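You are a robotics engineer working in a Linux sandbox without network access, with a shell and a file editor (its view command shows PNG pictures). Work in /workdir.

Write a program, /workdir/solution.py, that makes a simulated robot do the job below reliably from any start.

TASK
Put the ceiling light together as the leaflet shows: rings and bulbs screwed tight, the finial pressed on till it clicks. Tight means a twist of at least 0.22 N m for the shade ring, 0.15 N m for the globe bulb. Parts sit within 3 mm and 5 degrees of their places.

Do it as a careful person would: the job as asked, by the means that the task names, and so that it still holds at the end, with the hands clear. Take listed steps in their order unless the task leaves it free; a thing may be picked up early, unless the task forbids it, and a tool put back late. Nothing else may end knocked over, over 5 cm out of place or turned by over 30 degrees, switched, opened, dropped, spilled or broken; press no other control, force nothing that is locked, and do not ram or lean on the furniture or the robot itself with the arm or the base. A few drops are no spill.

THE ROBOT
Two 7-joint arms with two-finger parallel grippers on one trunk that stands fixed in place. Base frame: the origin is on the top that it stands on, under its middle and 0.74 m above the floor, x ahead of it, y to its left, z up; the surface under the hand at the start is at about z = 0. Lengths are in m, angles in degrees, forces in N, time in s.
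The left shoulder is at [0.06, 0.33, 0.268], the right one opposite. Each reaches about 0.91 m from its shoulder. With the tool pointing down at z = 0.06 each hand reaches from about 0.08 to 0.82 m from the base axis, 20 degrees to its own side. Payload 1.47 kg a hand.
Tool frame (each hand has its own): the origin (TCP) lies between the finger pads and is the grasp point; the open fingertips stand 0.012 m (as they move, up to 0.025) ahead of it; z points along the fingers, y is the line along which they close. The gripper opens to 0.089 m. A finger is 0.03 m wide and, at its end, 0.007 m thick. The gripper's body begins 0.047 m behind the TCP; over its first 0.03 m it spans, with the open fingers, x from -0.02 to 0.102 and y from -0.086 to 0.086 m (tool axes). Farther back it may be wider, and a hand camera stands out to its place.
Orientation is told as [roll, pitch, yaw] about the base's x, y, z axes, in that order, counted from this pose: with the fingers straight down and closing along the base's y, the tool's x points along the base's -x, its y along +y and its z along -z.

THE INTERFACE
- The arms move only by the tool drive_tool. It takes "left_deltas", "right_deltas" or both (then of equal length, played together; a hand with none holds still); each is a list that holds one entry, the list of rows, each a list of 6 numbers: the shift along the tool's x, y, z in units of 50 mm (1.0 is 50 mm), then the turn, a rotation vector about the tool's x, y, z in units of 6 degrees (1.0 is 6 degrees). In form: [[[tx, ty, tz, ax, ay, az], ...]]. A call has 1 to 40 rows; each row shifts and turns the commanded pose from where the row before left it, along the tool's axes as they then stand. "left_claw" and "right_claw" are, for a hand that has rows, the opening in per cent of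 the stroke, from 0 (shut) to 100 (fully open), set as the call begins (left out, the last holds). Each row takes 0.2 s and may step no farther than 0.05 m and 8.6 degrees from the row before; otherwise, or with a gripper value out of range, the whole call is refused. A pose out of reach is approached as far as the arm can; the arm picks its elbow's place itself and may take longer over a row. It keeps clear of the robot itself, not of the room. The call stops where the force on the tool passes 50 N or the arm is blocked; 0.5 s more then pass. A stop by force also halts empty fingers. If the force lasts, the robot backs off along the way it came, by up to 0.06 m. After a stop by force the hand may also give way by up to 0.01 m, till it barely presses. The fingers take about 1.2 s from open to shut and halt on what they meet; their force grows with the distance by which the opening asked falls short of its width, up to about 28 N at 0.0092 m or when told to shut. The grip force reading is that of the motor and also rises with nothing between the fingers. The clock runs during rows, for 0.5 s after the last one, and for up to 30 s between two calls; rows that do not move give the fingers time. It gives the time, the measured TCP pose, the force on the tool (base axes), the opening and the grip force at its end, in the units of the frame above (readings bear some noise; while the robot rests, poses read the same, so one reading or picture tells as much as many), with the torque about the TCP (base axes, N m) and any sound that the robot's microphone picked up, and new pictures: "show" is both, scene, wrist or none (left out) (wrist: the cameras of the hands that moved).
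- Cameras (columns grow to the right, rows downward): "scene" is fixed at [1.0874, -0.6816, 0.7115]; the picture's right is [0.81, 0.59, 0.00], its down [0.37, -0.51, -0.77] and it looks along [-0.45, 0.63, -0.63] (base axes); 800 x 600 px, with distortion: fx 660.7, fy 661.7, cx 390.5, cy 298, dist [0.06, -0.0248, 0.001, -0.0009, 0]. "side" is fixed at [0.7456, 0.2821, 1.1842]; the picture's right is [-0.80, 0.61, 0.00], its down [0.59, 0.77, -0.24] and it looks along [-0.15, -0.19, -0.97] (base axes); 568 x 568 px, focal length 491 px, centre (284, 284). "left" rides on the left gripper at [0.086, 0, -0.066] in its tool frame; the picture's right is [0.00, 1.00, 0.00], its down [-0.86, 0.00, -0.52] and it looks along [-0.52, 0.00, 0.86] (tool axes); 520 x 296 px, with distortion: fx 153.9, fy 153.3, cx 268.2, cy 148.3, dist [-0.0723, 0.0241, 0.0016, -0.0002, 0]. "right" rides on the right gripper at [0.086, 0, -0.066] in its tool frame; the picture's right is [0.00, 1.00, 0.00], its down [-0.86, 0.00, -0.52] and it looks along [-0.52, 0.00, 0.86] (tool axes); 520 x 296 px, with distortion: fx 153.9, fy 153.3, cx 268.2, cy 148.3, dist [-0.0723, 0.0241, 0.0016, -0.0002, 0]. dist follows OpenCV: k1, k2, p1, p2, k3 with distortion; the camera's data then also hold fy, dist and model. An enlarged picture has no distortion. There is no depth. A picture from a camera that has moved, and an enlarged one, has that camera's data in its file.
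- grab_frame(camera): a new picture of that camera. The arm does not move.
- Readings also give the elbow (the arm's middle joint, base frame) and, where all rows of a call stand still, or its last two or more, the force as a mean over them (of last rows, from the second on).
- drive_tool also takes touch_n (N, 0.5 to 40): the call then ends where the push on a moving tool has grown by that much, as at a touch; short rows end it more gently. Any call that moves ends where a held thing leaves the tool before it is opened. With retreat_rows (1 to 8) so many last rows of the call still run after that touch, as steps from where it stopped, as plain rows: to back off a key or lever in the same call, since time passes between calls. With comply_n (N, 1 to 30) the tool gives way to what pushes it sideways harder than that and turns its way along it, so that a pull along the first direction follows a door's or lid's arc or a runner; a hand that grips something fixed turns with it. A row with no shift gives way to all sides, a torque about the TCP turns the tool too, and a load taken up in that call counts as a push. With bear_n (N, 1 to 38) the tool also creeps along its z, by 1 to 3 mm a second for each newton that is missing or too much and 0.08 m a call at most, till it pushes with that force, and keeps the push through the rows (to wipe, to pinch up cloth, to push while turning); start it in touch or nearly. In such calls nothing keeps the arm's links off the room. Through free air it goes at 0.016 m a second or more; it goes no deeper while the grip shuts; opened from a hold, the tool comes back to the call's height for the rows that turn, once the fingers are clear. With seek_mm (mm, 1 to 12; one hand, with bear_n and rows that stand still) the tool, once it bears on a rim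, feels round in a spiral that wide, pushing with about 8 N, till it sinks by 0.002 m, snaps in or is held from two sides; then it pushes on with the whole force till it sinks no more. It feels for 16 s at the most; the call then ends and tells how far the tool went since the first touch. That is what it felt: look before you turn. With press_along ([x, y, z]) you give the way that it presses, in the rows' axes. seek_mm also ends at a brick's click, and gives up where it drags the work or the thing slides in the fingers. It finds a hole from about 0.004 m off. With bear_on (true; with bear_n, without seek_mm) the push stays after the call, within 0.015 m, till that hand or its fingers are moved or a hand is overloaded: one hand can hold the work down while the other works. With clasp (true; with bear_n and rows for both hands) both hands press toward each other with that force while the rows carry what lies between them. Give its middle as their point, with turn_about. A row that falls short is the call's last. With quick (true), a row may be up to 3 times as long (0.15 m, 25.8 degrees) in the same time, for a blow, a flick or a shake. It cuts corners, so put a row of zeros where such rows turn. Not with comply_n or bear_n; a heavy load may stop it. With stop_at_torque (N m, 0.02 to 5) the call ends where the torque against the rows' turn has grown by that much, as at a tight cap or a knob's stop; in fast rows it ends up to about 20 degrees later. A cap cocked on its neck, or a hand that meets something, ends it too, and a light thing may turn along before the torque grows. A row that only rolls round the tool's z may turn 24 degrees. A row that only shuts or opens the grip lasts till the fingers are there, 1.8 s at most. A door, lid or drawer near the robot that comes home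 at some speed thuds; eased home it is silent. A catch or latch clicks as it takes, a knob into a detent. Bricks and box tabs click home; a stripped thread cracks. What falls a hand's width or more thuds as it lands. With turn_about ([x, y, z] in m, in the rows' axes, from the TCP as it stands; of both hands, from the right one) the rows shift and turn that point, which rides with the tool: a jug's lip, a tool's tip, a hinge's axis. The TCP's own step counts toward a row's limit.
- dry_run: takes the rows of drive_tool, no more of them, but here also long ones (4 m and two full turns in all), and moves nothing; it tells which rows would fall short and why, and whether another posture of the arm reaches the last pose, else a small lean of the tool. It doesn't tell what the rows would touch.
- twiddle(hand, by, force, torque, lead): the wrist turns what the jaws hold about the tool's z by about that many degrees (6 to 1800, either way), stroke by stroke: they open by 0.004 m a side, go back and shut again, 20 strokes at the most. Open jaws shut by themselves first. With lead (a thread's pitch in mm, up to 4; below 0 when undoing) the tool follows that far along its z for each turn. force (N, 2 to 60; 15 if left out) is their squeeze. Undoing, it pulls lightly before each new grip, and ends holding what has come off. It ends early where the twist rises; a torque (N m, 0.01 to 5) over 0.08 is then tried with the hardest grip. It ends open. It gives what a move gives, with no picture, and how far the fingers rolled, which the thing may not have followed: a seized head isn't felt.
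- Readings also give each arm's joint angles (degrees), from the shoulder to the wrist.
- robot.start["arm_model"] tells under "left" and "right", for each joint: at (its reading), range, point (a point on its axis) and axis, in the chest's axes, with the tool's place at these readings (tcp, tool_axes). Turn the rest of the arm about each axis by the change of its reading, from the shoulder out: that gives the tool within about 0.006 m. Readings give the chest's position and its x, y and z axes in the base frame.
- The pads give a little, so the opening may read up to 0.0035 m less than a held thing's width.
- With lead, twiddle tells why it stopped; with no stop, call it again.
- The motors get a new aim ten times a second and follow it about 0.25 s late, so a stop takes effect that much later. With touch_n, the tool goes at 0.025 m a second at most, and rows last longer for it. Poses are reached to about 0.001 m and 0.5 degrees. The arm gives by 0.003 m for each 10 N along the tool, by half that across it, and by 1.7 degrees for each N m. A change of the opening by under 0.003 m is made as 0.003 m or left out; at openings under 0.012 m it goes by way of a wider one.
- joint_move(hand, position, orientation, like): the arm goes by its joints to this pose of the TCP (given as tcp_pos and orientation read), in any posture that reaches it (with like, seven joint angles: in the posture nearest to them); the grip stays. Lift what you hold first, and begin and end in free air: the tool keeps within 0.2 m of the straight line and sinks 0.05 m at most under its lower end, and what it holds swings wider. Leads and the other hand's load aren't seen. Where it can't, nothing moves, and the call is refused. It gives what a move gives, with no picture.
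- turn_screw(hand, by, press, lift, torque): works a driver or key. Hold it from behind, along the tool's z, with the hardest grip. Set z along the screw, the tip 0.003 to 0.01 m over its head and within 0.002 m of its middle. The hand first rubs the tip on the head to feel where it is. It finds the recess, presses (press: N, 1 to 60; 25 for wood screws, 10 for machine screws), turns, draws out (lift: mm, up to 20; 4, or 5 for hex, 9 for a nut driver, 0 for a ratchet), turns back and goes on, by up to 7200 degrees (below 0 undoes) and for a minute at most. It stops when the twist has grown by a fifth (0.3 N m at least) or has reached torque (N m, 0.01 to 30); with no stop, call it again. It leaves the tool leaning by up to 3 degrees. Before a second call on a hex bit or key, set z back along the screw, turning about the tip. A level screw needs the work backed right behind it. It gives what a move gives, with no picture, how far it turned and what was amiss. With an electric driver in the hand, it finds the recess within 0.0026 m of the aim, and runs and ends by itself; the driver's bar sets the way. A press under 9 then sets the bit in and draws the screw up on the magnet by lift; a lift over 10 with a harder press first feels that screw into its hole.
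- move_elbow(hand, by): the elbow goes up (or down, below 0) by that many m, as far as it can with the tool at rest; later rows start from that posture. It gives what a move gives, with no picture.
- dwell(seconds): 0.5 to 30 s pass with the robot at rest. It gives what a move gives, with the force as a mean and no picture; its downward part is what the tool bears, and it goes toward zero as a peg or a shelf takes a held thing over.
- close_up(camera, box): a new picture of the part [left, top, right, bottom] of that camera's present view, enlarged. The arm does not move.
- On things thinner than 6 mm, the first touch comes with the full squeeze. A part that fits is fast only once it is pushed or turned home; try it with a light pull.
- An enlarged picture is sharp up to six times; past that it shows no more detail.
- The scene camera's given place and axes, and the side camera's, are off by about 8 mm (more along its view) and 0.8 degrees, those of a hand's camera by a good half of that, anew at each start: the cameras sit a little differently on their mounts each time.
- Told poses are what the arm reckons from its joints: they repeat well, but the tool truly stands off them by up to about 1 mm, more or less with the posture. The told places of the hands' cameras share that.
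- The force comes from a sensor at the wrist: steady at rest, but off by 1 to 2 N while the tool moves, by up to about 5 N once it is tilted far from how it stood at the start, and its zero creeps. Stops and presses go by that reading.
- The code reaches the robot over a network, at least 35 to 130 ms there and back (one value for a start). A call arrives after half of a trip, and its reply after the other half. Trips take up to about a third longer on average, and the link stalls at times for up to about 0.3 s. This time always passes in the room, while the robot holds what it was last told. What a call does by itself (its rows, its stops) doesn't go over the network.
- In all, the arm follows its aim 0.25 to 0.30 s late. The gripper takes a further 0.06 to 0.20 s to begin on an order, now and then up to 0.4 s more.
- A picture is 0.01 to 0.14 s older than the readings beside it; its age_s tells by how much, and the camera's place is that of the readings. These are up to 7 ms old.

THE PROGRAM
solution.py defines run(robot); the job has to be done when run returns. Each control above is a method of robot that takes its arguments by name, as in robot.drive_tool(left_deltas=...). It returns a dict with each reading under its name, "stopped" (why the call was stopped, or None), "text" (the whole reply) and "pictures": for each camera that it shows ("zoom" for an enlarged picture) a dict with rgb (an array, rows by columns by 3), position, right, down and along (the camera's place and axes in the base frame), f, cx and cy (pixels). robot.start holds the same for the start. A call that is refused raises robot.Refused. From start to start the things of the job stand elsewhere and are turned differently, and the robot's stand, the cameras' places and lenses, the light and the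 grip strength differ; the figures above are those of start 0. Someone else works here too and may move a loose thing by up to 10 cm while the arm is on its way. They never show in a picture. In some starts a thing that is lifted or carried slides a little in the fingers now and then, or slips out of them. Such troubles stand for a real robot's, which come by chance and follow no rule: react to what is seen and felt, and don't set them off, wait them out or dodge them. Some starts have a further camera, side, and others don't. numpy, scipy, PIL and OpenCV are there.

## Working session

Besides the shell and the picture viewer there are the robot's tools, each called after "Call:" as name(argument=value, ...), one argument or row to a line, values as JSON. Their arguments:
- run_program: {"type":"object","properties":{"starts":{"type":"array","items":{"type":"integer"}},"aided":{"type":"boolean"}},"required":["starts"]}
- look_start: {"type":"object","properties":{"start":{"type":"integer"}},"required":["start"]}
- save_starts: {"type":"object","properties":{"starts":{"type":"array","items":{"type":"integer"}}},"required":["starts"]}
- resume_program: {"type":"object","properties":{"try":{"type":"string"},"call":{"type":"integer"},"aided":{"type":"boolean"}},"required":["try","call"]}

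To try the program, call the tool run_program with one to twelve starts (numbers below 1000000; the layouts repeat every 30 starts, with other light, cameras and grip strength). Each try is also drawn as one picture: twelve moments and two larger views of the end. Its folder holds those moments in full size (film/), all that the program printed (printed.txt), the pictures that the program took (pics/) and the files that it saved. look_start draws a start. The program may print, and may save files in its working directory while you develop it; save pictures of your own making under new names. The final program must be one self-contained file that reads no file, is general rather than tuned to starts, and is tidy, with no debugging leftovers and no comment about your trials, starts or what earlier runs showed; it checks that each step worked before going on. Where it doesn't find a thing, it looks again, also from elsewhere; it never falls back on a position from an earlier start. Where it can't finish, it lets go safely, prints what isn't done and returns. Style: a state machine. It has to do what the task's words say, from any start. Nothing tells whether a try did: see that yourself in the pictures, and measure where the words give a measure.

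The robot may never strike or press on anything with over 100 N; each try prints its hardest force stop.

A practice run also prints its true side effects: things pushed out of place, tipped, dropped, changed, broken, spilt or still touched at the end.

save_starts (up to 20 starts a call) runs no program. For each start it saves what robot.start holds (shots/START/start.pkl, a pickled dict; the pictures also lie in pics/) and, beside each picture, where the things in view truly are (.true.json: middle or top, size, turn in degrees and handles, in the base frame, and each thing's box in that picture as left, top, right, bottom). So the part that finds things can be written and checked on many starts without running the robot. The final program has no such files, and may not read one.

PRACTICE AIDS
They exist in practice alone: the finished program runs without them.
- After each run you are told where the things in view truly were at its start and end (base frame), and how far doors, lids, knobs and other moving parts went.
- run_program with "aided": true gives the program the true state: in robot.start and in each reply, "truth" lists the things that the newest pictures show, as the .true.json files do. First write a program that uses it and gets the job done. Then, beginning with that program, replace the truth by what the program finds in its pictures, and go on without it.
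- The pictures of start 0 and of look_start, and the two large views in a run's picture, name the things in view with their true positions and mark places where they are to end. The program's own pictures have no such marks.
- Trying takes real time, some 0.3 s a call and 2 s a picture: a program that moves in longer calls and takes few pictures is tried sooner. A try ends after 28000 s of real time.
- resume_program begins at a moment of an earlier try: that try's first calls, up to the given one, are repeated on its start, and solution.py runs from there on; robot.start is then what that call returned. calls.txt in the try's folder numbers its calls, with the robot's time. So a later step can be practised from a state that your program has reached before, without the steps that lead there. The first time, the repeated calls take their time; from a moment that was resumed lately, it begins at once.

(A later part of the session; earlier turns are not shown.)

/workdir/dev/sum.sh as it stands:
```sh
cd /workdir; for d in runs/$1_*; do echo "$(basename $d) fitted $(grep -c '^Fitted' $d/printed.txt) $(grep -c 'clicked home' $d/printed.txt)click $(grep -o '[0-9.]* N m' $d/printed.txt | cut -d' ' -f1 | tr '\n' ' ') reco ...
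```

Call:
run_program(
  starts=[260,261,262,263,264,265,266,267,268,269],
)

```text
start 260: the program ran to its end; ended at 1075 s after 607 calls; force stops 0; side effects: none; picture: runs/049_start260/film.png
truly, at the start (base frame, m): socket sleeve middle [0.681, -0.197, 0.029], turned -124.0 degrees; enamel shade middle [0.64, -0.375, 0.028], turned 90.0 degrees; socket sleeve middle [0.603, -0.19, 0.029], turned -90.0 degrees; enamel shade middle [0.46, -0.423, 0.028], turned 2.0 degrees; socket sleeve middle [0.495, -0.199, 0.029], turned -149.0 degrees; enamel shade middle [0.472, 0.427, 0.026], turned 138.0 degrees; stem tube middle [0.425, -0.235, 0.053], turned 90.0 degrees; shade ring middle [0.574, 0.278, 0.02], turned 88.0 degrees; shade ring middle [0.617, 0.452, 0.008], turned -37.0 degrees; shade ring middle [0.68, 0.275, 0.02], turned 90.0 degrees; globe bulb middle [0.665, 0.185, 0.05], turned 90.0 degrees; globe bulb middle [0.6, 0.196, 0.031], turned -131.0 degrees; globe bulb middle [0.371, 0.209, 0.023], turned 106.0 degrees; finial middle [0.682, 0.397, 0.023], turned 127.0 degrees; light leaflet middle [0.24, -0.02, 0.133], turned 90.0 degrees; lamp canopy middle [0.55, -0.02, 0.068], turned 90.0 degrees
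truly, at the end (base frame, m): socket sleeve middle [0.595, -0.102, 0.049], turned -96.0 degrees; enamel shade middle [0.457, -0.014, 0.081], turned 146.0 degrees; socket sleeve middle [0.602, 0.061, 0.049], turned -108.0 degrees; enamel shade middle [0.595, -0.101, 0.081], turned -63.0 degrees; socket sleeve middle [0.458, -0.015, 0.049], turned -137.0 degrees; enamel shade middle [0.602, 0.061, 0.081], turned 60.0 degrees; stem tube middle [0.551, -0.019, 0.073], turned 135.0 degrees; shade ring middle [0.595, -0.103, 0.077], turned -86.0 degrees; shade ring middle [0.457, -0.015, 0.077], turned 134.0 degrees; shade ring middle [0.602, 0.06, 0.077], turned 152.0 degrees; globe bulb middle [0.457, -0.015, 0.109], turned -110.0 degrees; globe bulb middle [0.602, 0.06, 0.109], turned 143.0 degrees; globe bulb middle [0.595, -0.103, 0.109], turned -68.0 degrees; finial middle [0.551, -0.019, 0.131], turned 127.0 degrees; drop cloth middle [0.222, 0.54, 0.025], its own corners [[0.142, 0.637, 0.007], [0.19, 0.543, 0.001], [0.141, 0.462, 0.04], [0.304, 0.536, 0.003]], 16% lying open
Fitted: socket sleeve, seated.
Fitted: socket sleeve, seated.
Fitted: socket sleeve, seated.
Fitted: stem tube, seated.
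Fitted: finial, clicked home.
Fitted: enamel shade, seated.
Fitted: enamel shade, seated.
Fitted: enamel shade, seated.
Fitted: shade ring, tightened to 0.53 N m.
Fitted: shade ring, tightened to 0.47 N m.
Fitted: shade ring, tightened to 0.44 N m.
Fitted: globe bulb, tightened to 0.24 N m.
Fitted: globe bulb, tightened to 0.24 N m.
Fitted: globe bulb, tightened to 0.24 N m.
The light is put together.

start 261: the program ran to its end; ended at 1102 s after 623 calls; force stops 0; side effects: none; picture: runs/049_start261/film.png
truly, at the start (base frame, m): socket sleeve middle [0.64, -0.213, 0.029], turned 113.0 degrees; enamel shade middle [0.59, -0.325, 0.028], turned 90.0 degrees; socket sleeve middle [0.548, -0.206, 0.029], turned 178.0 degrees; enamel shade middle [0.405, -0.373, 0.028], turned -172.0 degrees; socket sleeve middle [0.456, -0.185, 0.029], turned 90.0 degrees; enamel shade middle [0.394, 0.408, 0.028], turned -44.0 degrees; stem tube middle [0.375, -0.185, 0.053], turned 90.0 degrees; shade ring middle [0.545, 0.325, 0.02], turned 90.0 degrees; shade ring middle [0.549, 0.393, 0.02], turned -86.0 degrees; shade ring middle [0.63, 0.325, 0.02], turned 90.0 degrees; globe bulb middle [0.589, 0.259, 0.031], turned 10.0 degrees; globe bulb middle [0.515, 0.235, 0.05], turned 90.0 degrees; globe bulb middle [0.35, 0.213, 0.029], turned -112.0 degrees; finial middle [0.651, 0.427, 0.023], turned 13.0 degrees; light leaflet middle [0.191, 0.054, 0.133], turned 94.0 degrees; lamp canopy middle [0.5, 0.03, 0.068], turned 90.0 degrees
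truly, at the end (base frame, m): socket sleeve middle [0.407, 0.029, 0.049], turned 113.0 degrees; enamel shade middle [0.406, 0.029, 0.081], turned 134.0 degrees; socket sleeve middle [0.549, -0.051, 0.049], turned 177.0 degrees; enamel shade middle [0.549, -0.051, 0.081], turned 156.0 degrees; socket sleeve middle [0.548, 0.111, 0.049], turned 59.0 degrees; enamel shade middle [0.549, 0.112, 0.081], turned -167.0 degrees; stem tube middle [0.502, 0.029, 0.073], turned 94.0 degrees; shade ring middle [0.548, -0.052, 0.077], turned -112.0 degrees; shade ring middle [0.548, 0.111, 0.077], turned 85.0 degrees; shade ring middle [0.407, 0.029, 0.077], turned -159.0 degrees; globe bulb middle [0.407, 0.029, 0.109], turned 54.0 degrees; globe bulb middle [0.548, 0.111, 0.109], turned -38.0 degrees; globe bulb middle [0.548, -0.052, 0.109], turned -135.0 degrees; finial middle [0.501, 0.03, 0.131], turned -167.0 degrees; drop cloth middle [0.172, 0.59, 0.025], its own corners [[0.092, 0.687, 0.007], [0.139, 0.593, 0.001], [0.09, 0.512, 0.04], [0.254, 0.586, 0.003]], 16% lying open
Fitted: socket sleeve, seated.
Fitted: socket sleeve, seated.
Fitted: socket sleeve, seated.
Fitted: stem tube, seated.
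Fitted: finial, clicked home.
Fitted: enamel shade, seated.
Fitted: enamel shade, seated.
Fitted: enamel shade, seated.
Fitted: shade ring, tightened to 0.44 N m.
Fitted: shade ring, tightened to 0.41 N m.
Fitted: shade ring, tightened to 0.41 N m.
Fitted: globe bulb, tightened to 0.24 N m.
Fitted: globe bulb, tightened to 0.23 N m.
Fitted: globe bulb, tightened to 0.24 N m.
The light is put together.

start 262: the program ran to its end; ended at 1050 s after 623 calls; force stops 0; side effects: none; picture: runs/049_start262/film.png
truly, at the start (base frame, m): socket sleeve middle [0.666, -0.213, 0.029], turned -41.0 degrees; enamel shade middle [0.587, -0.459, 0.028], turned -70.0 degrees; socket sleeve middle [0.588, -0.235, 0.029], turned 90.0 degrees; enamel shade middle [0.4, -0.427, 0.028], turned -164.0 degrees; socket sleeve middle [0.698, -0.302, 0.029], turned 98.0 degrees; enamel shade middle [0.425, 0.343, 0.028], turned 179.0 degrees; stem tube middle [0.425, -0.235, 0.053], turned 90.0 degrees; shade ring middle [0.595, 0.275, 0.02], turned 90.0 degrees; shade ring middle [0.61, 0.389, 0.02], turned -139.0 degrees; shade ring middle [0.68, 0.275, 0.02], turned 90.0 degrees; globe bulb middle [0.665, 0.185, 0.05], turned 90.0 degrees; globe bulb middle [0.565, 0.185, 0.05], turned 90.0 degrees; globe bulb middle [0.506, 0.177, 0.031], turned 31.0 degrees; finial middle [0.679, 0.329, 0.023], turned -133.0 degrees; lamp canopy middle [0.55, -0.02, 0.068], turned 90.0 degrees; light leaflet middle [0.252, 0.005, 0.133], turned 91.0 degrees
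truly, at the end (base frame, m): socket sleeve middle [0.593, -0.103, 0.049], turned -44.0 degrees; enamel shade middle [0.455, -0.017, 0.081], turned -92.0 degrees; socket sleeve middle [0.599, 0.059, 0.049], turned 72.0 degrees; enamel shade middle [0.594, -0.103, 0.081], turned 161.0 degrees; socket sleeve middle [0.456, -0.017, 0.049], turned 96.0 degrees; enamel shade middle [0.599, 0.059, 0.081], turned 174.0 degrees; stem tube middle [0.55, -0.021, 0.073], turned 89.0 degrees; shade ring middle [0.593, -0.104, 0.077], turned -84.0 degrees; shade ring middle [0.455, -0.017, 0.077], turned 16.0 degrees; shade ring middle [0.599, 0.059, 0.077], turned 110.0 degrees; globe bulb middle [0.455, -0.017, 0.109], turned -112.0 degrees; globe bulb middle [0.599, 0.059, 0.109], turned 159.0 degrees; globe bulb middle [0.593, -0.104, 0.109], turned -176.0 degrees; finial middle [0.549, -0.02, 0.131], turned 96.0 degrees; drop cloth middle [0.222, 0.54, 0.025], its own corners [[0.142, 0.637, 0.007], [0.19, 0.543, 0.001], [0.141, 0.462, 0.04], [0.304, 0.536, 0.003]], 16% lying open
Fitted: socket sleeve, seated.
Fitted: socket sleeve, seated.
Fitted: socket sleeve, seated.
Fitted: stem tube, seated.
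Fitted: finial, clicked home.
Fitted: enamel shade, seated.
Fitted: enamel shade, seated.
Fitted: enamel shade, seated.
Fitted: shade ring, tightened to 0.43 N m.
Fitted: shade ring, tightened to 0.43 N m.
Fitted: shade ring, tightened to 0.44 N m.
Fitted: globe bulb, tightened to 0.23 N m.
Fitted: globe bulb, tightened to 0.24 N m.
Fitted: globe bulb, tightened to 0.23 N m.
The light is put together.

start 263: the program ran to its end; ended at 1021 s after 550 calls; force stops 0; side effects: none; picture: runs/049_start263/film.png
truly, at the start (base frame, m): socket sleeve middle [0.64, -0.124, 0.029], turned -161.0 degrees; enamel shade middle [0.622, -0.325, 0.028], turned 119.0 degrees; socket sleeve middle [0.538, -0.135, 0.029], turned 90.0 degrees; enamel shade middle [0.391, -0.329, 0.028], turned 62.0 degrees; socket sleeve middle [0.456, -0.135, 0.029], turned 90.0 degrees; enamel shade middle [0.346, 0.419, 0.028], turned 127.0 degrees; stem tube middle [0.375, -0.135, 0.053], turned 90.0 degrees; shade ring middle [0.545, 0.375, 0.02], turned 90.0 degrees; shade ring middle [0.502, 0.465, 0.02], turned 25.0 degrees; shade ring middle [0.63, 0.375, 0.02], turned 90.0 degrees; globe bulb middle [0.615, 0.285, 0.05], turned 90.0 degrees; globe bulb middle [0.515, 0.285, 0.05], turned 90.0 degrees; globe bulb middle [0.415, 0.285, 0.05], turned 90.0 degrees; finial middle [0.623, 0.433, 0.023], turned -47.0 degrees; light leaflet middle [0.17, -0.016, 0.133], turned 92.0 degrees; lamp canopy middle [0.5, 0.08, 0.068], turned 90.0 degrees
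truly, at the end (base frame, m): socket sleeve middle [0.405, 0.082, 0.049], turned -148.0 degrees; enamel shade middle [0.406, 0.083, 0.081], turned -122.0 degrees; socket sleeve middle [0.544, -0.004, 0.049], turned 87.0 degrees; enamel shade middle [0.544, -0.004, 0.081], turned -123.0 degrees; socket sleeve middle [0.55, 0.158, 0.049], turned 88.0 degrees; enamel shade middle [0.55, 0.158, 0.081], turned 167.0 degrees; stem tube middle [0.5, 0.079, 0.073], turned 98.0 degrees; shade ring middle [0.544, -0.004, 0.077], turned 156.0 degrees; shade ring middle [0.406, 0.082, 0.077], turned 163.0 degrees; shade ring middle [0.55, 0.158, 0.077], turned 62.0 degrees; globe bulb middle [0.406, 0.082, 0.109], turned -143.0 degrees; globe bulb middle [0.55, 0.158, 0.109], turned -69.0 degrees; globe bulb middle [0.544, -0.004, 0.109], turned 156.0 degrees; finial middle [0.5, 0.079, 0.131], turned 113.0 degrees
Fitted: socket sleeve, seated.
Fitted: socket sleeve, seated.
Fitted: socket sleeve, seated.
Fitted: stem tube, seated.
Fitted: finial, clicked home.
Fitted: enamel shade, seated.
Fitted: enamel shade, seated.
Fitted: enamel shade, seated.
Fitted: shade ring, tightened to 0.50 N m.
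Fitted: shade ring, tightened to 0.41 N m.
Fitted: shade ring, tightened to 0.47 N m.
Fitted: globe bulb, tightened to 0.24 N m.
Fitted: globe bulb, tightened to 0.23 N m.
Fitted: globe bulb, tightened to 0.24 N m.
The light is put together.

start 264: the program ran to its end; ended at 1092 s after 590 calls; force stops 0; side effects: none; picture: runs/049_start264/film.png
truly, at the start (base frame, m): socket sleeve middle [0.67, -0.185, 0.029], turned 90.0 degrees; enamel shade middle [0.637, -0.301, 0.028], turned 79.0 degrees; socket sleeve middle [0.582, -0.155, 0.029], turned 54.0 degrees; enamel shade middle [0.414, -0.374, 0.028], turned -123.0 degrees; socket sleeve middle [0.502, -0.162, 0.029], turned -83.0 degrees; enamel shade middle [0.401, 0.359, 0.028], turned -27.0 degrees; stem tube middle [0.425, -0.185, 0.053], turned 90.0 degrees; shade ring middle [0.595, 0.325, 0.02], turned 90.0 degrees; shade ring middle [0.594, 0.498, 0.008], turned -133.0 degrees; shade ring middle [0.68, 0.325, 0.02], turned 90.0 degrees; globe bulb middle [0.665, 0.235, 0.05], turned 90.0 degrees; globe bulb middle [0.565, 0.235, 0.05], turned 90.0 degrees; globe bulb middle [0.406, 0.234, 0.03], turned 104.0 degrees; finial middle [0.685, 0.456, 0.023], turned -31.0 degrees; lamp canopy middle [0.55, 0.03, 0.068], turned 90.0 degrees; light leaflet middle [0.207, 0.018, 0.133], turned 96.0 degrees
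truly, at the end (base frame, m): socket sleeve middle [0.596, -0.053, 0.049], turned 89.0 degrees; enamel shade middle [0.457, 0.03, 0.081], turned 124.0 degrees; socket sleeve middle [0.456, 0.03, 0.049], turned 97.0 degrees; enamel shade middle [0.596, -0.053, 0.081], turned 177.0 degrees; socket sleeve middle [0.598, 0.11, 0.049], turned -114.0 degrees; enamel shade middle [0.598, 0.11, 0.081], turned -131.0 degrees; stem tube middle [0.55, 0.029, 0.073], turned 55.0 degrees; shade ring middle [0.456, 0.03, 0.077], turned 127.0 degrees; shade ring middle [0.598, 0.11, 0.077], turned -102.0 degrees; shade ring middle [0.596, -0.053, 0.077], turned -99.0 degrees; globe bulb middle [0.456, 0.03, 0.109], turned 172.0 degrees; globe bulb middle [0.598, 0.11, 0.109], turned -81.0 degrees; globe bulb middle [0.596, -0.053, 0.109], turned 96.0 degrees; finial middle [0.55, 0.029, 0.131], turned -105.0 degrees; drop cloth middle [0.222, 0.59, 0.025], its own corners [[0.142, 0.687, 0.007], [0.189, 0.593, 0.001], [0.14, 0.512, 0.04], [0.304, 0.586, 0.003]], 16% lying open
Fitted: socket sleeve, seated.
Fitted: socket sleeve, seated.
Fitted: socket sleeve, seated.
Fitted: stem tube, seated.
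Fitted: finial, clicked home.
Fitted: enamel shade, seated.
Fitted: enamel shade, seated.
Fitted: enamel shade, seated.
Fitted: shade ring, tightened to 0.42 N m.
Fitted: shade ring, tightened to 0.44 N m.
Fitted: shade ring, tightened to 0.46 N m.
Fitted: globe bulb, tightened to 0.23 N m.
Fitted: globe bulb, tightened to 0.24 N m.
Fitted: globe bulb, tightened to 0.24 N m.
The light is put together.

start 265: the program ran to its end; ended at 1035 s after 584 calls; force stops 0; side effects: none; picture: runs/049_start265/film.png
truly, at the start (base frame, m): socket sleeve middle [0.717, -0.186, 0.029], turned 91.0 degrees; enamel shade middle [0.674, -0.368, 0.028], turned 121.0 degrees; socket sleeve middle [0.588, -0.185, 0.029], turned 90.0 degrees; enamel shade middle [0.451, -0.418, 0.026], turned -42.0 degrees; socket sleeve middle [0.503, -0.168, 0.029], turned -154.0 degrees; enamel shade middle [0.396, 0.366, 0.028], turned -82.0 degrees; stem tube middle [0.425, -0.185, 0.053], turned 90.0 degrees; shade ring middle [0.595, 0.325, 0.02], turned 90.0 degrees; shade ring middle [0.57, 0.508, 0.008], turned -99.0 degrees; shade ring middle [0.68, 0.325, 0.02], turned 90.0 degrees; globe bulb middle [0.665, 0.235, 0.05], turned 90.0 degrees; globe bulb middle [0.522, 0.23, 0.031], turned -141.0 degrees; globe bulb middle [0.432, 0.206, 0.031], turned -109.0 degrees; finial middle [0.717, 0.464, 0.023], turned 20.0 degrees; light leaflet middle [0.203, -0.04, 0.133], turned 89.0 degrees; lamp canopy middle [0.55, 0.03, 0.068], turned 90.0 degrees
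truly, at the end (base frame, m): socket sleeve middle [0.599, 0.11, 0.049], turned 119.0 degrees; enamel shade middle [0.457, 0.033, 0.081], turned -122.0 degrees; socket sleeve middle [0.457, 0.032, 0.049], turned 88.0 degrees; enamel shade middle [0.595, -0.053, 0.081], turned 119.0 degrees; socket sleeve middle [0.595, -0.053, 0.049], turned -171.0 degrees; enamel shade middle [0.6, 0.109, 0.081], turned -86.0 degrees; stem tube middle [0.551, 0.03, 0.073], turned 54.0 degrees; shade ring middle [0.595, -0.053, 0.077], turned -146.0 degrees; shade ring middle [0.456, 0.033, 0.077], turned 57.0 degrees; shade ring middle [0.599, 0.11, 0.077], turned 155.0 degrees; globe bulb middle [0.456, 0.033, 0.109], turned -82.0 degrees; globe bulb middle [0.599, 0.11, 0.109], turned 126.0 degrees; globe bulb middle [0.595, -0.053, 0.109], turned -70.0 degrees; finial middle [0.55, 0.03, 0.131], turned -142.0 degrees; drop cloth middle [0.222, 0.59, 0.025], its own corners [[0.142, 0.687, 0.007], [0.189, 0.593, 0.001], [0.14, 0.512, 0.04], [0.304, 0.586, 0.003]], 16% lying open
Fitted: socket sleeve, seated.
Fitted: socket sleeve, seated.
Fitted: socket sleeve, seated.
Fitted: stem tube, seated.
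Fitted: finial, clicked home.
Fitted: enamel shade, seated.
Fitted: enamel shade, seated.
Fitted: enamel shade, seated.
Fitted: shade ring, tightened to 0.48 N m.
Fitted: shade ring, tightened to 0.41 N m.
Fitted: shade ring, tightened to 0.48 N m.
Fitted: globe bulb, tightened to 0.23 N m.
Fitted: globe bulb, tightened to 0.24 N m.
Fitted: globe bulb, tightened to 0.23 N m.
The light is put together.

start 266: the program ran to its end; ended at 1200 s after 666 calls; force stops 0; side effects: none; picture: runs/049_start266/film.png
truly, at the start (base frame, m): socket sleeve middle [0.719, -0.077, 0.029], turned 90.0 degrees; enamel shade middle [0.632, -0.373, 0.028], turned -106.0 degrees; socket sleeve middle [0.597, -0.163, 0.029], turned -20.0 degrees; enamel shade middle [0.392, -0.302, 0.028], turned -117.0 degrees; socket sleeve middle [0.516, -0.166, 0.029], turned 120.0 degrees; enamel shade middle [0.375, 0.375, 0.025], turned -11.0 degrees; stem tube middle [0.425, -0.185, 0.053], turned 90.0 degrees; shade ring middle [0.595, 0.325, 0.02], turned 90.0 degrees; shade ring middle [0.629, 0.497, 0.014], turned -146.0 degrees; shade ring middle [0.68, 0.325, 0.02], turned 90.0 degrees; globe bulb middle [0.665, 0.235, 0.05], turned 90.0 degrees; globe bulb middle [0.526, 0.243, 0.031], turned -145.0 degrees; globe bulb middle [0.376, 0.255, 0.027], turned 157.0 degrees; finial middle [0.72, 0.422, 0.023], turned 4.0 degrees; light leaflet middle [0.208, 0.039, 0.133], turned 96.0 degrees; lamp canopy middle [0.55, 0.03, 0.068], turned 90.0 degrees
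truly, at the end (base frame, m): socket sleeve middle [0.6, 0.112, 0.049], turned 117.0 degrees; enamel shade middle [0.458, 0.032, 0.081], turned -43.0 degrees; socket sleeve middle [0.597, -0.052, 0.049], turned -21.0 degrees; enamel shade middle [0.597, -0.051, 0.081], turned 177.0 degrees; socket sleeve middle [0.458, 0.033, 0.049], turned 160.0 degrees; enamel shade middle [0.6, 0.111, 0.081], turned 147.0 degrees; stem tube middle [0.551, 0.031, 0.073], turned 52.0 degrees; shade ring middle [0.457, 0.033, 0.077], turned 67.0 degrees; shade ring middle [0.596, -0.052, 0.077], turned -79.0 degrees; shade ring middle [0.6, 0.111, 0.077], turned -101.0 degrees; globe bulb middle [0.457, 0.033, 0.109], turned 67.0 degrees; globe bulb middle [0.6, 0.111, 0.109], turned 157.0 degrees; globe bulb middle [0.596, -0.052, 0.109], turned -111.0 degrees; finial middle [0.551, 0.031, 0.131], turned 93.0 degrees; drop cloth middle [0.222, 0.59, 0.025], its own corners [[0.142, 0.687, 0.007], [0.19, 0.593, 0.001], [0.141, 0.512, 0.04], [0.304, 0.586, 0.003]], 16% lying open
Fitted: socket sleeve, seated.
Fitted: socket sleeve, seated.
Fitted: socket sleeve, seated.
Fitted: stem tube, seated.
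Fitted: finial, clicked home.
Fitted: enamel shade, seated.
Fitted: enamel shade, seated.
Fitted: enamel shade, seated.
Fitted: shade ring, tightened to 0.43 N m.
Fitted: shade ring, tightened to 0.41 N m.
Fitted: shade ring, tightened to 0.47 N m.
Fitted: globe bulb, tightened to 0.24 N m.
Fitted: globe bulb, tightened to 0.23 N m.
Fitted: globe bulb, tightened to 0.23 N m.
The light is put together.

start 267: the program ran to its end; ended at 1043 s after 604 calls; force stops 0; side effects: none; picture: runs/049_start267/film.png
truly, at the start (base frame, m): socket sleeve middle [0.707, -0.206, 0.029], turned -34.0 degrees; enamel shade middle [0.659, -0.403, 0.028], turned 23.0 degrees; socket sleeve middle [0.587, -0.152, 0.029], turned -178.0 degrees; enamel shade middle [0.478, -0.342, 0.028], turned 168.0 degrees; socket sleeve middle [0.506, -0.185, 0.029], turned 90.0 degrees; enamel shade middle [0.415, 0.447, 0.028], turned 82.0 degrees; stem tube middle [0.425, -0.185, 0.053], turned 90.0 degrees; shade ring middle [0.544, 0.319, 0.02], turned 164.0 degrees; shade ring middle [0.55, 0.5, 0.008], turned -119.0 degrees; shade ring middle [0.68, 0.325, 0.02], turned 90.0 degrees; globe bulb middle [0.617, 0.214, 0.031], turned -144.0 degrees; globe bulb middle [0.565, 0.235, 0.05], turned 90.0 degrees; globe bulb middle [0.427, 0.264, 0.031], turned 159.0 degrees; finial middle [0.708, 0.462, 0.023], turned 83.0 degrees; light leaflet middle [0.223, -0.002, 0.133], turned 98.0 degrees; lamp canopy middle [0.55, 0.03, 0.068], turned 90.0 degrees
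truly, at the end (base frame, m): socket sleeve middle [0.457, 0.033, 0.049], turned -36.0 degrees; enamel shade middle [0.458, 0.032, 0.081], turned 144.0 degrees; socket sleeve middle [0.596, -0.053, 0.049], turned 180.0 degrees; enamel shade middle [0.596, -0.052, 0.081], turned 104.0 degrees; socket sleeve middle [0.6, 0.11, 0.049], turned 148.0 degrees; enamel shade middle [0.6, 0.111, 0.081], turned 78.0 degrees; stem tube middle [0.551, 0.03, 0.073], turned 136.0 degrees; shade ring middle [0.595, -0.053, 0.077], turned -56.0 degrees; shade ring middle [0.599, 0.11, 0.077], turned -99.0 degrees; shade ring middle [0.456, 0.032, 0.077], turned -70.0 degrees; globe bulb middle [0.456, 0.032, 0.109], turned 125.0 degrees; globe bulb middle [0.599, 0.11, 0.109], turned -114.0 degrees; globe bulb middle [0.595, -0.053, 0.109], turned 115.0 degrees; finial middle [0.55, 0.03, 0.131], turned -143.0 degrees; drop cloth middle [0.222, 0.59, 0.025], its own corners [[0.142, 0.687, 0.007], [0.189, 0.593, 0.001], [0.14, 0.512, 0.04], [0.304, 0.586, 0.003]], 16% lying open
Fitted: socket sleeve, seated.
Fitted: socket sleeve, seated.
Fitted: socket sleeve, seated.
Fitted: stem tube, seated.
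Fitted: finial, clicked home.
Fitted: enamel shade, seated.
Fitted: enamel shade, seated.
Fitted: enamel shade, seated.
Fitted: shade ring, tightened to 0.47 N m.
Fitted: shade ring, tightened to 0.49 N m.
Fitted: shade ring, tightened to 0.48 N m.
Fitted: globe bulb, tightened to 0.24 N m.
Fitted: globe bulb, tightened to 0.24 N m.
Fitted: globe bulb, tightened to 0.23 N m.
The light is put together.

start 268: the program ran to its end; ended at 1074 s after 550 calls; force stops 0; side effects: none; picture: runs/049_start268/film.png
truly, at the start (base frame, m): socket sleeve middle [0.72, -0.202, 0.029], turned 161.0 degrees; enamel shade middle [0.625, -0.388, 0.028], turned 100.0 degrees; socket sleeve middle [0.624, -0.171, 0.029], turned -91.0 degrees; enamel shade middle [0.397, -0.313, 0.028], turned -7.0 degrees; socket sleeve middle [0.527, -0.185, 0.029], turned -66.0 degrees; enamel shade middle [0.369, 0.355, 0.024], turned -172.0 degrees; stem tube middle [0.425, -0.185, 0.053], turned 90.0 degrees; shade ring middle [0.576, 0.307, 0.02], turned 94.0 degrees; shade ring middle [0.574, 0.499, 0.008], turned -25.0 degrees; shade ring middle [0.657, 0.318, 0.02], turned -19.0 degrees; globe bulb middle [0.665, 0.235, 0.05], turned 90.0 degrees; globe bulb middle [0.565, 0.235, 0.05], turned 90.0 degrees; globe bulb middle [0.465, 0.235, 0.05], turned 90.0 degrees; finial middle [0.721, 0.455, 0.023], turned -161.0 degrees; light leaflet middle [0.219, 0.004, 0.133], turned 100.0 degrees; lamp canopy middle [0.55, 0.03, 0.068], turned 90.0 degrees
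truly, at the end (base frame, m): socket sleeve middle [0.594, -0.053, 0.049], turned 158.0 degrees; enamel shade middle [0.458, 0.034, 0.081], turned 159.0 degrees; socket sleeve middle [0.458, 0.035, 0.049], turned -94.0 degrees; enamel shade middle [0.595, -0.053, 0.081], turned -69.0 degrees; socket sleeve middle [0.603, 0.11, 0.049], turned -53.0 degrees; enamel shade middle [0.603, 0.11, 0.081], turned -74.0 degrees; stem tube middle [0.551, 0.03, 0.073], turned 46.0 degrees; shade ring middle [0.594, -0.054, 0.077], turned 82.0 degrees; shade ring middle [0.457, 0.035, 0.077], turned 157.0 degrees; shade ring middle [0.602, 0.109, 0.077], turned 30.0 degrees; globe bulb middle [0.457, 0.035, 0.109], turned -39.0 degrees; globe bulb middle [0.602, 0.109, 0.109], turned 142.0 degrees; globe bulb middle [0.594, -0.054, 0.109], turned 157.0 degrees; finial middle [0.551, 0.03, 0.131], turned 111.0 degrees; drop cloth middle [0.222, 0.59, 0.025], its own corners [[0.142, 0.687, 0.007], [0.19, 0.593, 0.001], [0.141, 0.512, 0.04], [0.304, 0.586, 0.003]], 16% lying open
Fitted: socket sleeve, seated.
Fitted: socket sleeve, seated.
Fitted: socket sleeve, seated.
Fitted: stem tube, seated.
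Fitted: finial, clicked home.
Fitted: enamel shade, seated.
Fitted: enamel shade, seated.
Fitted: enamel shade, seated.
Fitted: shade ring, tightened to 0.46 N m.
Fitted: shade ring, tightened to 0.41 N m.
Fitted: shade ring, tightened to 0.46 N m.
Fitted: globe bulb, tightened to 0.24 N m.
Fitted: globe bulb, tightened to 0.23 N m.
Fitted: globe bulb, tightened to 0.24 N m.
The light is put together.

start 269: the program ran to its end; ended at 1171 s after 624 calls; force stops 0; side effects: none; picture: runs/049_start269/film.png
truly, at the start (base frame, m): socket sleeve middle [0.675, -0.215, 0.029], turned 77.0 degrees; enamel shade middle [0.635, -0.391, 0.028], turned 65.0 degrees; socket sleeve middle [0.589, -0.164, 0.029], turned -64.0 degrees; enamel shade middle [0.388, -0.289, 0.028], turned -88.0 degrees; socket sleeve middle [0.505, -0.148, 0.029], turned 168.0 degrees; enamel shade middle [0.464, 0.412, 0.028], turned 169.0 degrees; stem tube middle [0.425, -0.185, 0.053], turned 90.0 degrees; shade ring middle [0.595, 0.325, 0.02], turned 90.0 degrees; shade ring middle [0.602, 0.397, 0.02], turned -104.0 degrees; shade ring middle [0.68, 0.325, 0.02], turned 90.0 degrees; globe bulb middle [0.665, 0.235, 0.05], turned 90.0 degrees; globe bulb middle [0.565, 0.235, 0.05], turned 90.0 degrees; globe bulb middle [0.412, 0.223, 0.031], turned -153.0 degrees; finial middle [0.678, 0.379, 0.023], turned -45.0 degrees; light leaflet middle [0.204, -0.059, 0.133], turned 90.0 degrees; lamp canopy middle [0.55, 0.03, 0.068], turned 90.0 degrees
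truly, at the end (base frame, m): socket sleeve middle [0.594, -0.055, 0.049], turned 75.0 degrees; enamel shade middle [0.457, 0.032, 0.081], turned 177.0 degrees; socket sleeve middle [0.456, 0.032, 0.049], turned -62.0 degrees; enamel shade middle [0.593, -0.054, 0.081], turned 88.0 degrees; socket sleeve middle [0.6, 0.108, 0.049], turned 166.0 degrees; enamel shade middle [0.599, 0.108, 0.081], turned 163.0 degrees; stem tube middle [0.549, 0.028, 0.073], turned 58.0 degrees; shade ring middle [0.455, 0.033, 0.077], turned -116.0 degrees; shade ring middle [0.593, -0.054, 0.077], turned 35.0 degrees; shade ring middle [0.599, 0.109, 0.077], turned 153.0 degrees; globe bulb middle [0.455, 0.033, 0.109], turned -84.0 degrees; globe bulb middle [0.599, 0.109, 0.109], turned 139.0 degrees; globe bulb middle [0.593, -0.054, 0.109], turned 142.0 degrees; finial middle [0.549, 0.029, 0.131], turned -114.0 degrees; drop cloth middle [0.222, 0.59, 0.025], its own corners [[0.142, 0.687, 0.007], [0.19, 0.593, 0.001], [0.141, 0.512, 0.04], [0.304, 0.586, 0.003]], 16% lying open
Fitted: socket sleeve, seated.
Fitted: socket sleeve, seated.
Fitted: socket sleeve, seated.
Fitted: stem tube, seated.
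Fitted: finial, clicked home.
Fitted: enamel shade, seated.
Fitted: enamel shade, seated.
Fitted: enamel shade, seated.
Fitted: shade ring, tightened to 0.43 N m.
Fitted: shade ring, tightened to 0.42 N m.
Fitted: shade ring, tightened to 0.41 N m.
Fitted: globe bulb, tightened to 0.24 N m.
Fitted: globe bulb, tightened to 0.24 N m.
Fitted: globe bulb, tightened to 0.23 N m.
The light is put together.
```

```bash
cd /workdir; sh dev/sum.sh 049; df -h /workdir | tail -1
```

```text
049_start260 fitted 14 1click 0.53 0.47 0.44 0.24 0.24 0.24  recov 0 The light is put together.
049_start261 fitted 14 1click 0.44 0.41 0.41 0.24 0.23 0.24  recov 0 The light is put together.
049_start262 fitted 14 1click 0.43 0.43 0.44 0.23 0.24 0.23  recov 0 The light is put together.
049_start263 fitted 14 1click 0.50 0.41 0.47 0.24 0.23 0.24  recov 0 The light is put together.
049_start264 fitted 14 1click 0.42 0.44 0.46 0.23 0.24 0.24  recov 0 The light is put together.
049_start265 fitted 14 1click 0.48 0.41 0.48 0.23 0.24 0.23  recov 0 The light is put together.
049_start266 fitted 14 1click 0.43 0.41 0.47 0.24 0.23 0.23  recov 1 The light is put together.
049_start267 fitted 14 1click 0.47 0.49 0.48 0.24 0.24 0.23  recov 0 The light is put together.
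049_start268 fitted 14 1click 0.46 0.41 0.46 0.24 0.23 0.24  recov 1 The light is put together.
049_start269 fitted 14 1click 0.43 0.42 0.41 0.24 0.24 0.23  recov 3 The light is put together.
/dev/vda        252G  5.4G   76G   7% /
```

View /workdir/runs/049_start266/film.png

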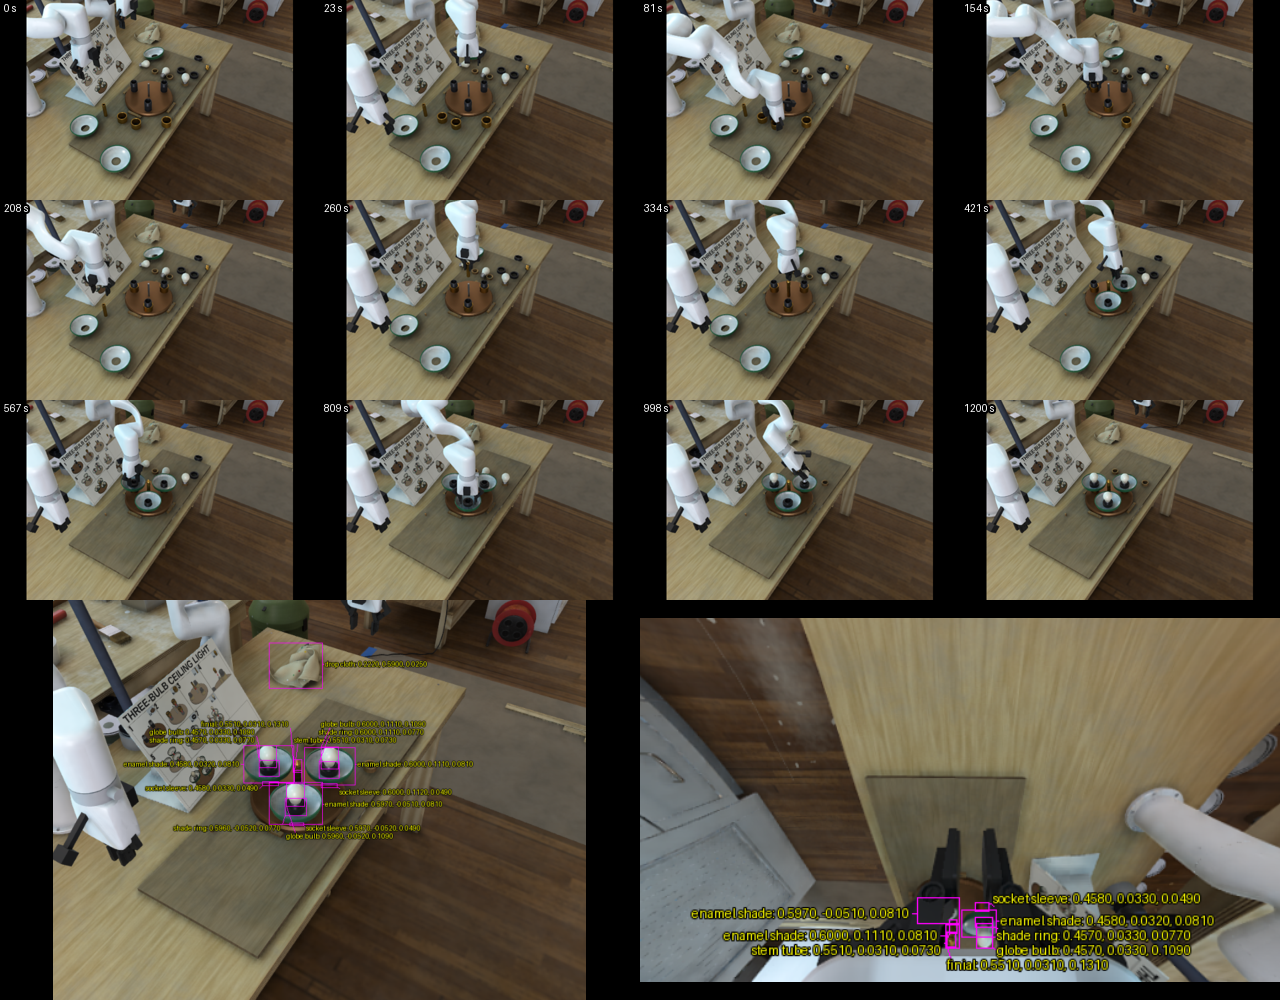

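```bash
cd /workdir; cat dev/sum.sh; cat dev/drops.py | head -40; for s in 266 268 269; do echo == $s; head -c 600 runs/049_start$s/calls.txt; echo; grep -n -i -E "thud|left the|slip|stopped|blocked" runs/049_start$s/calls.txt | head -20; done
```

```text
cd /workdir; for d in runs/$1_*; do echo "$(basename $d) fitted $(grep -c '^Fitted' $d/printed.txt) $(grep -c 'clicked home' $d/printed.txt)click $(grep -o '[0-9.]* N m' $d/printed.txt | cut -d' ' -f1 | tr '\n' ' ') recov $(grep -c dwell $d/calls.txt) $(grep -h 'put together\|Not fitted\|Error' $d/printed.txt)"; done
import pickle,glob,numpy as np
np.set_printoptions(precision=3,suppress=True)
for f in sorted(glob.glob('/workdir/runs/*/log.pkl')):
    L=pickle.load(open(f,'rb'))
    if not isinstance(L[0],tuple): continue
    for i,e in enumerate(L):
        if isinstance(e[2],dict) and 'left the tool' in str(e[2].get('stopped')):
            h=e[1].get('hand') or ('left' if 'left_deltas' in e[1] else 'right')
            p0=np.array([x for x in L[:i] if isinstance(x[2],dict) and h+'_tcp_pos' in x[2]][-1][2][h+'_tcp_pos'])
            before=[t for x in L[max(i-8,0):i] if isinstance(x[2],dict) for t in x[2].get('truth',[])]
            if not before: print(f[14:-8],i,e[0],'no truth');continue
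            t=min(before,key=lambda t:np.linalg.norm(np.array(t['centre'])[:2]-p0[:2]))
            olds=[np.array(u['centre']) for x in L[:i] if isinstance(x[2],dict) for u in x[2].get('truth',[]) if u['name']==t['name']]
            new=[np.array(u['centre']) for x in L[i:i+30] if isinstance(x[2],dict) for u in x[2].get('truth',[]) if u['name']==t['name']]
            far=[n for n in new if min(np.linalg.norm(n-o) for o in olds)>0.003]
            print(f[14:-8],i,e[0],t['name'],'from',np.array(t['centre']),'to',far[0] if far else 'same', 'moved %.0f mm'%(1000*np.linalg.norm((far[0]-t['centre'])[:2])) if far else '')
== 266
1 5.2 s joint_move
2 5.9 s drive_tool
3 6.0 s close_up
4 11.0 s joint_move
5 11.8 s drive_tool
6 11.8 s close_up
7 11.9 s close_up
8 11.9 s close_up
9 12.0 s close_up
10 12.8 s close_up
11 12.8 s close_up
12 12.9 s close_up
13 16.0 s joint_move
14 17.5 s drive_tool
15 17.6 s close_up
16 21.9 s joint_move
17 22.7 s drive_tool
18 22.7 s close_up
19 25.1 s joint_move
20 26.7 s drive_tool
21 26.7 s close_up
22 30.4 s joint_move
23 33.0 s joint_move
24 33.7 s drive_tool
25 33.8 s close_up
26 38.1 s joint_move
27 39.0 s drive_tool
28 39.0 s close_up
29 41.5 s joint_move
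30 42.2 s drive_tool
31 42.3 
== 268
1 5.2 s joint_move
2 6.1 s drive_tool
3 6.3 s close_up
4 11.4 s joint_move
5 12.3 s drive_tool
6 12.5 s close_up
7 12.7 s close_up
8 12.9 s close_up
9 13.0 s close_up
10 13.9 s close_up
11 14.1 s close_up
12 14.4 s close_up
13 17.6 s joint_move
14 19.3 s drive_tool
15 19.4 s close_up
16 23.9 s joint_move
17 24.8 s drive_tool
18 24.9 s close_up
19 27.5 s joint_move
20 29.1 s drive_tool
21 29.3 s close_up
22 33.2 s joint_move
23 35.8 s joint_move
24 36.7 s drive_tool
25 36.9 s close_up
26 41.3 s joint_move
27 42.2 s drive_tool
28 42.4 s close_up
29 44.3 s joint_move
30 45.1 s drive_tool
31 45.3 
== 269
1 5.5 s joint_move
2 6.3 s drive_tool
3 6.4 s close_up
4 11.5 s joint_move
5 12.7 s drive_tool
6 12.7 s close_up
7 12.8 s close_up
8 12.9 s close_up
9 12.9 s close_up
10 13.7 s close_up
11 13.8 s close_up
12 13.8 s close_up
13 17.0 s joint_move
14 18.6 s drive_tool
15 18.6 s close_up
16 23.0 s joint_move
17 23.8 s drive_tool
18 23.9 s close_up
19 26.3 s joint_move
20 27.1 s drive_tool
21 27.2 s close_up
22 30.9 s joint_move
23 34.1 s joint_move
24 35.7 s drive_tool
25 35.7 s close_up
26 40.1 s joint_move
27 40.9 s drive_tool
28 40.9 s close_up
29 43.4 s joint_move
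30 45.0 s drive_tool
31 45.0 
```

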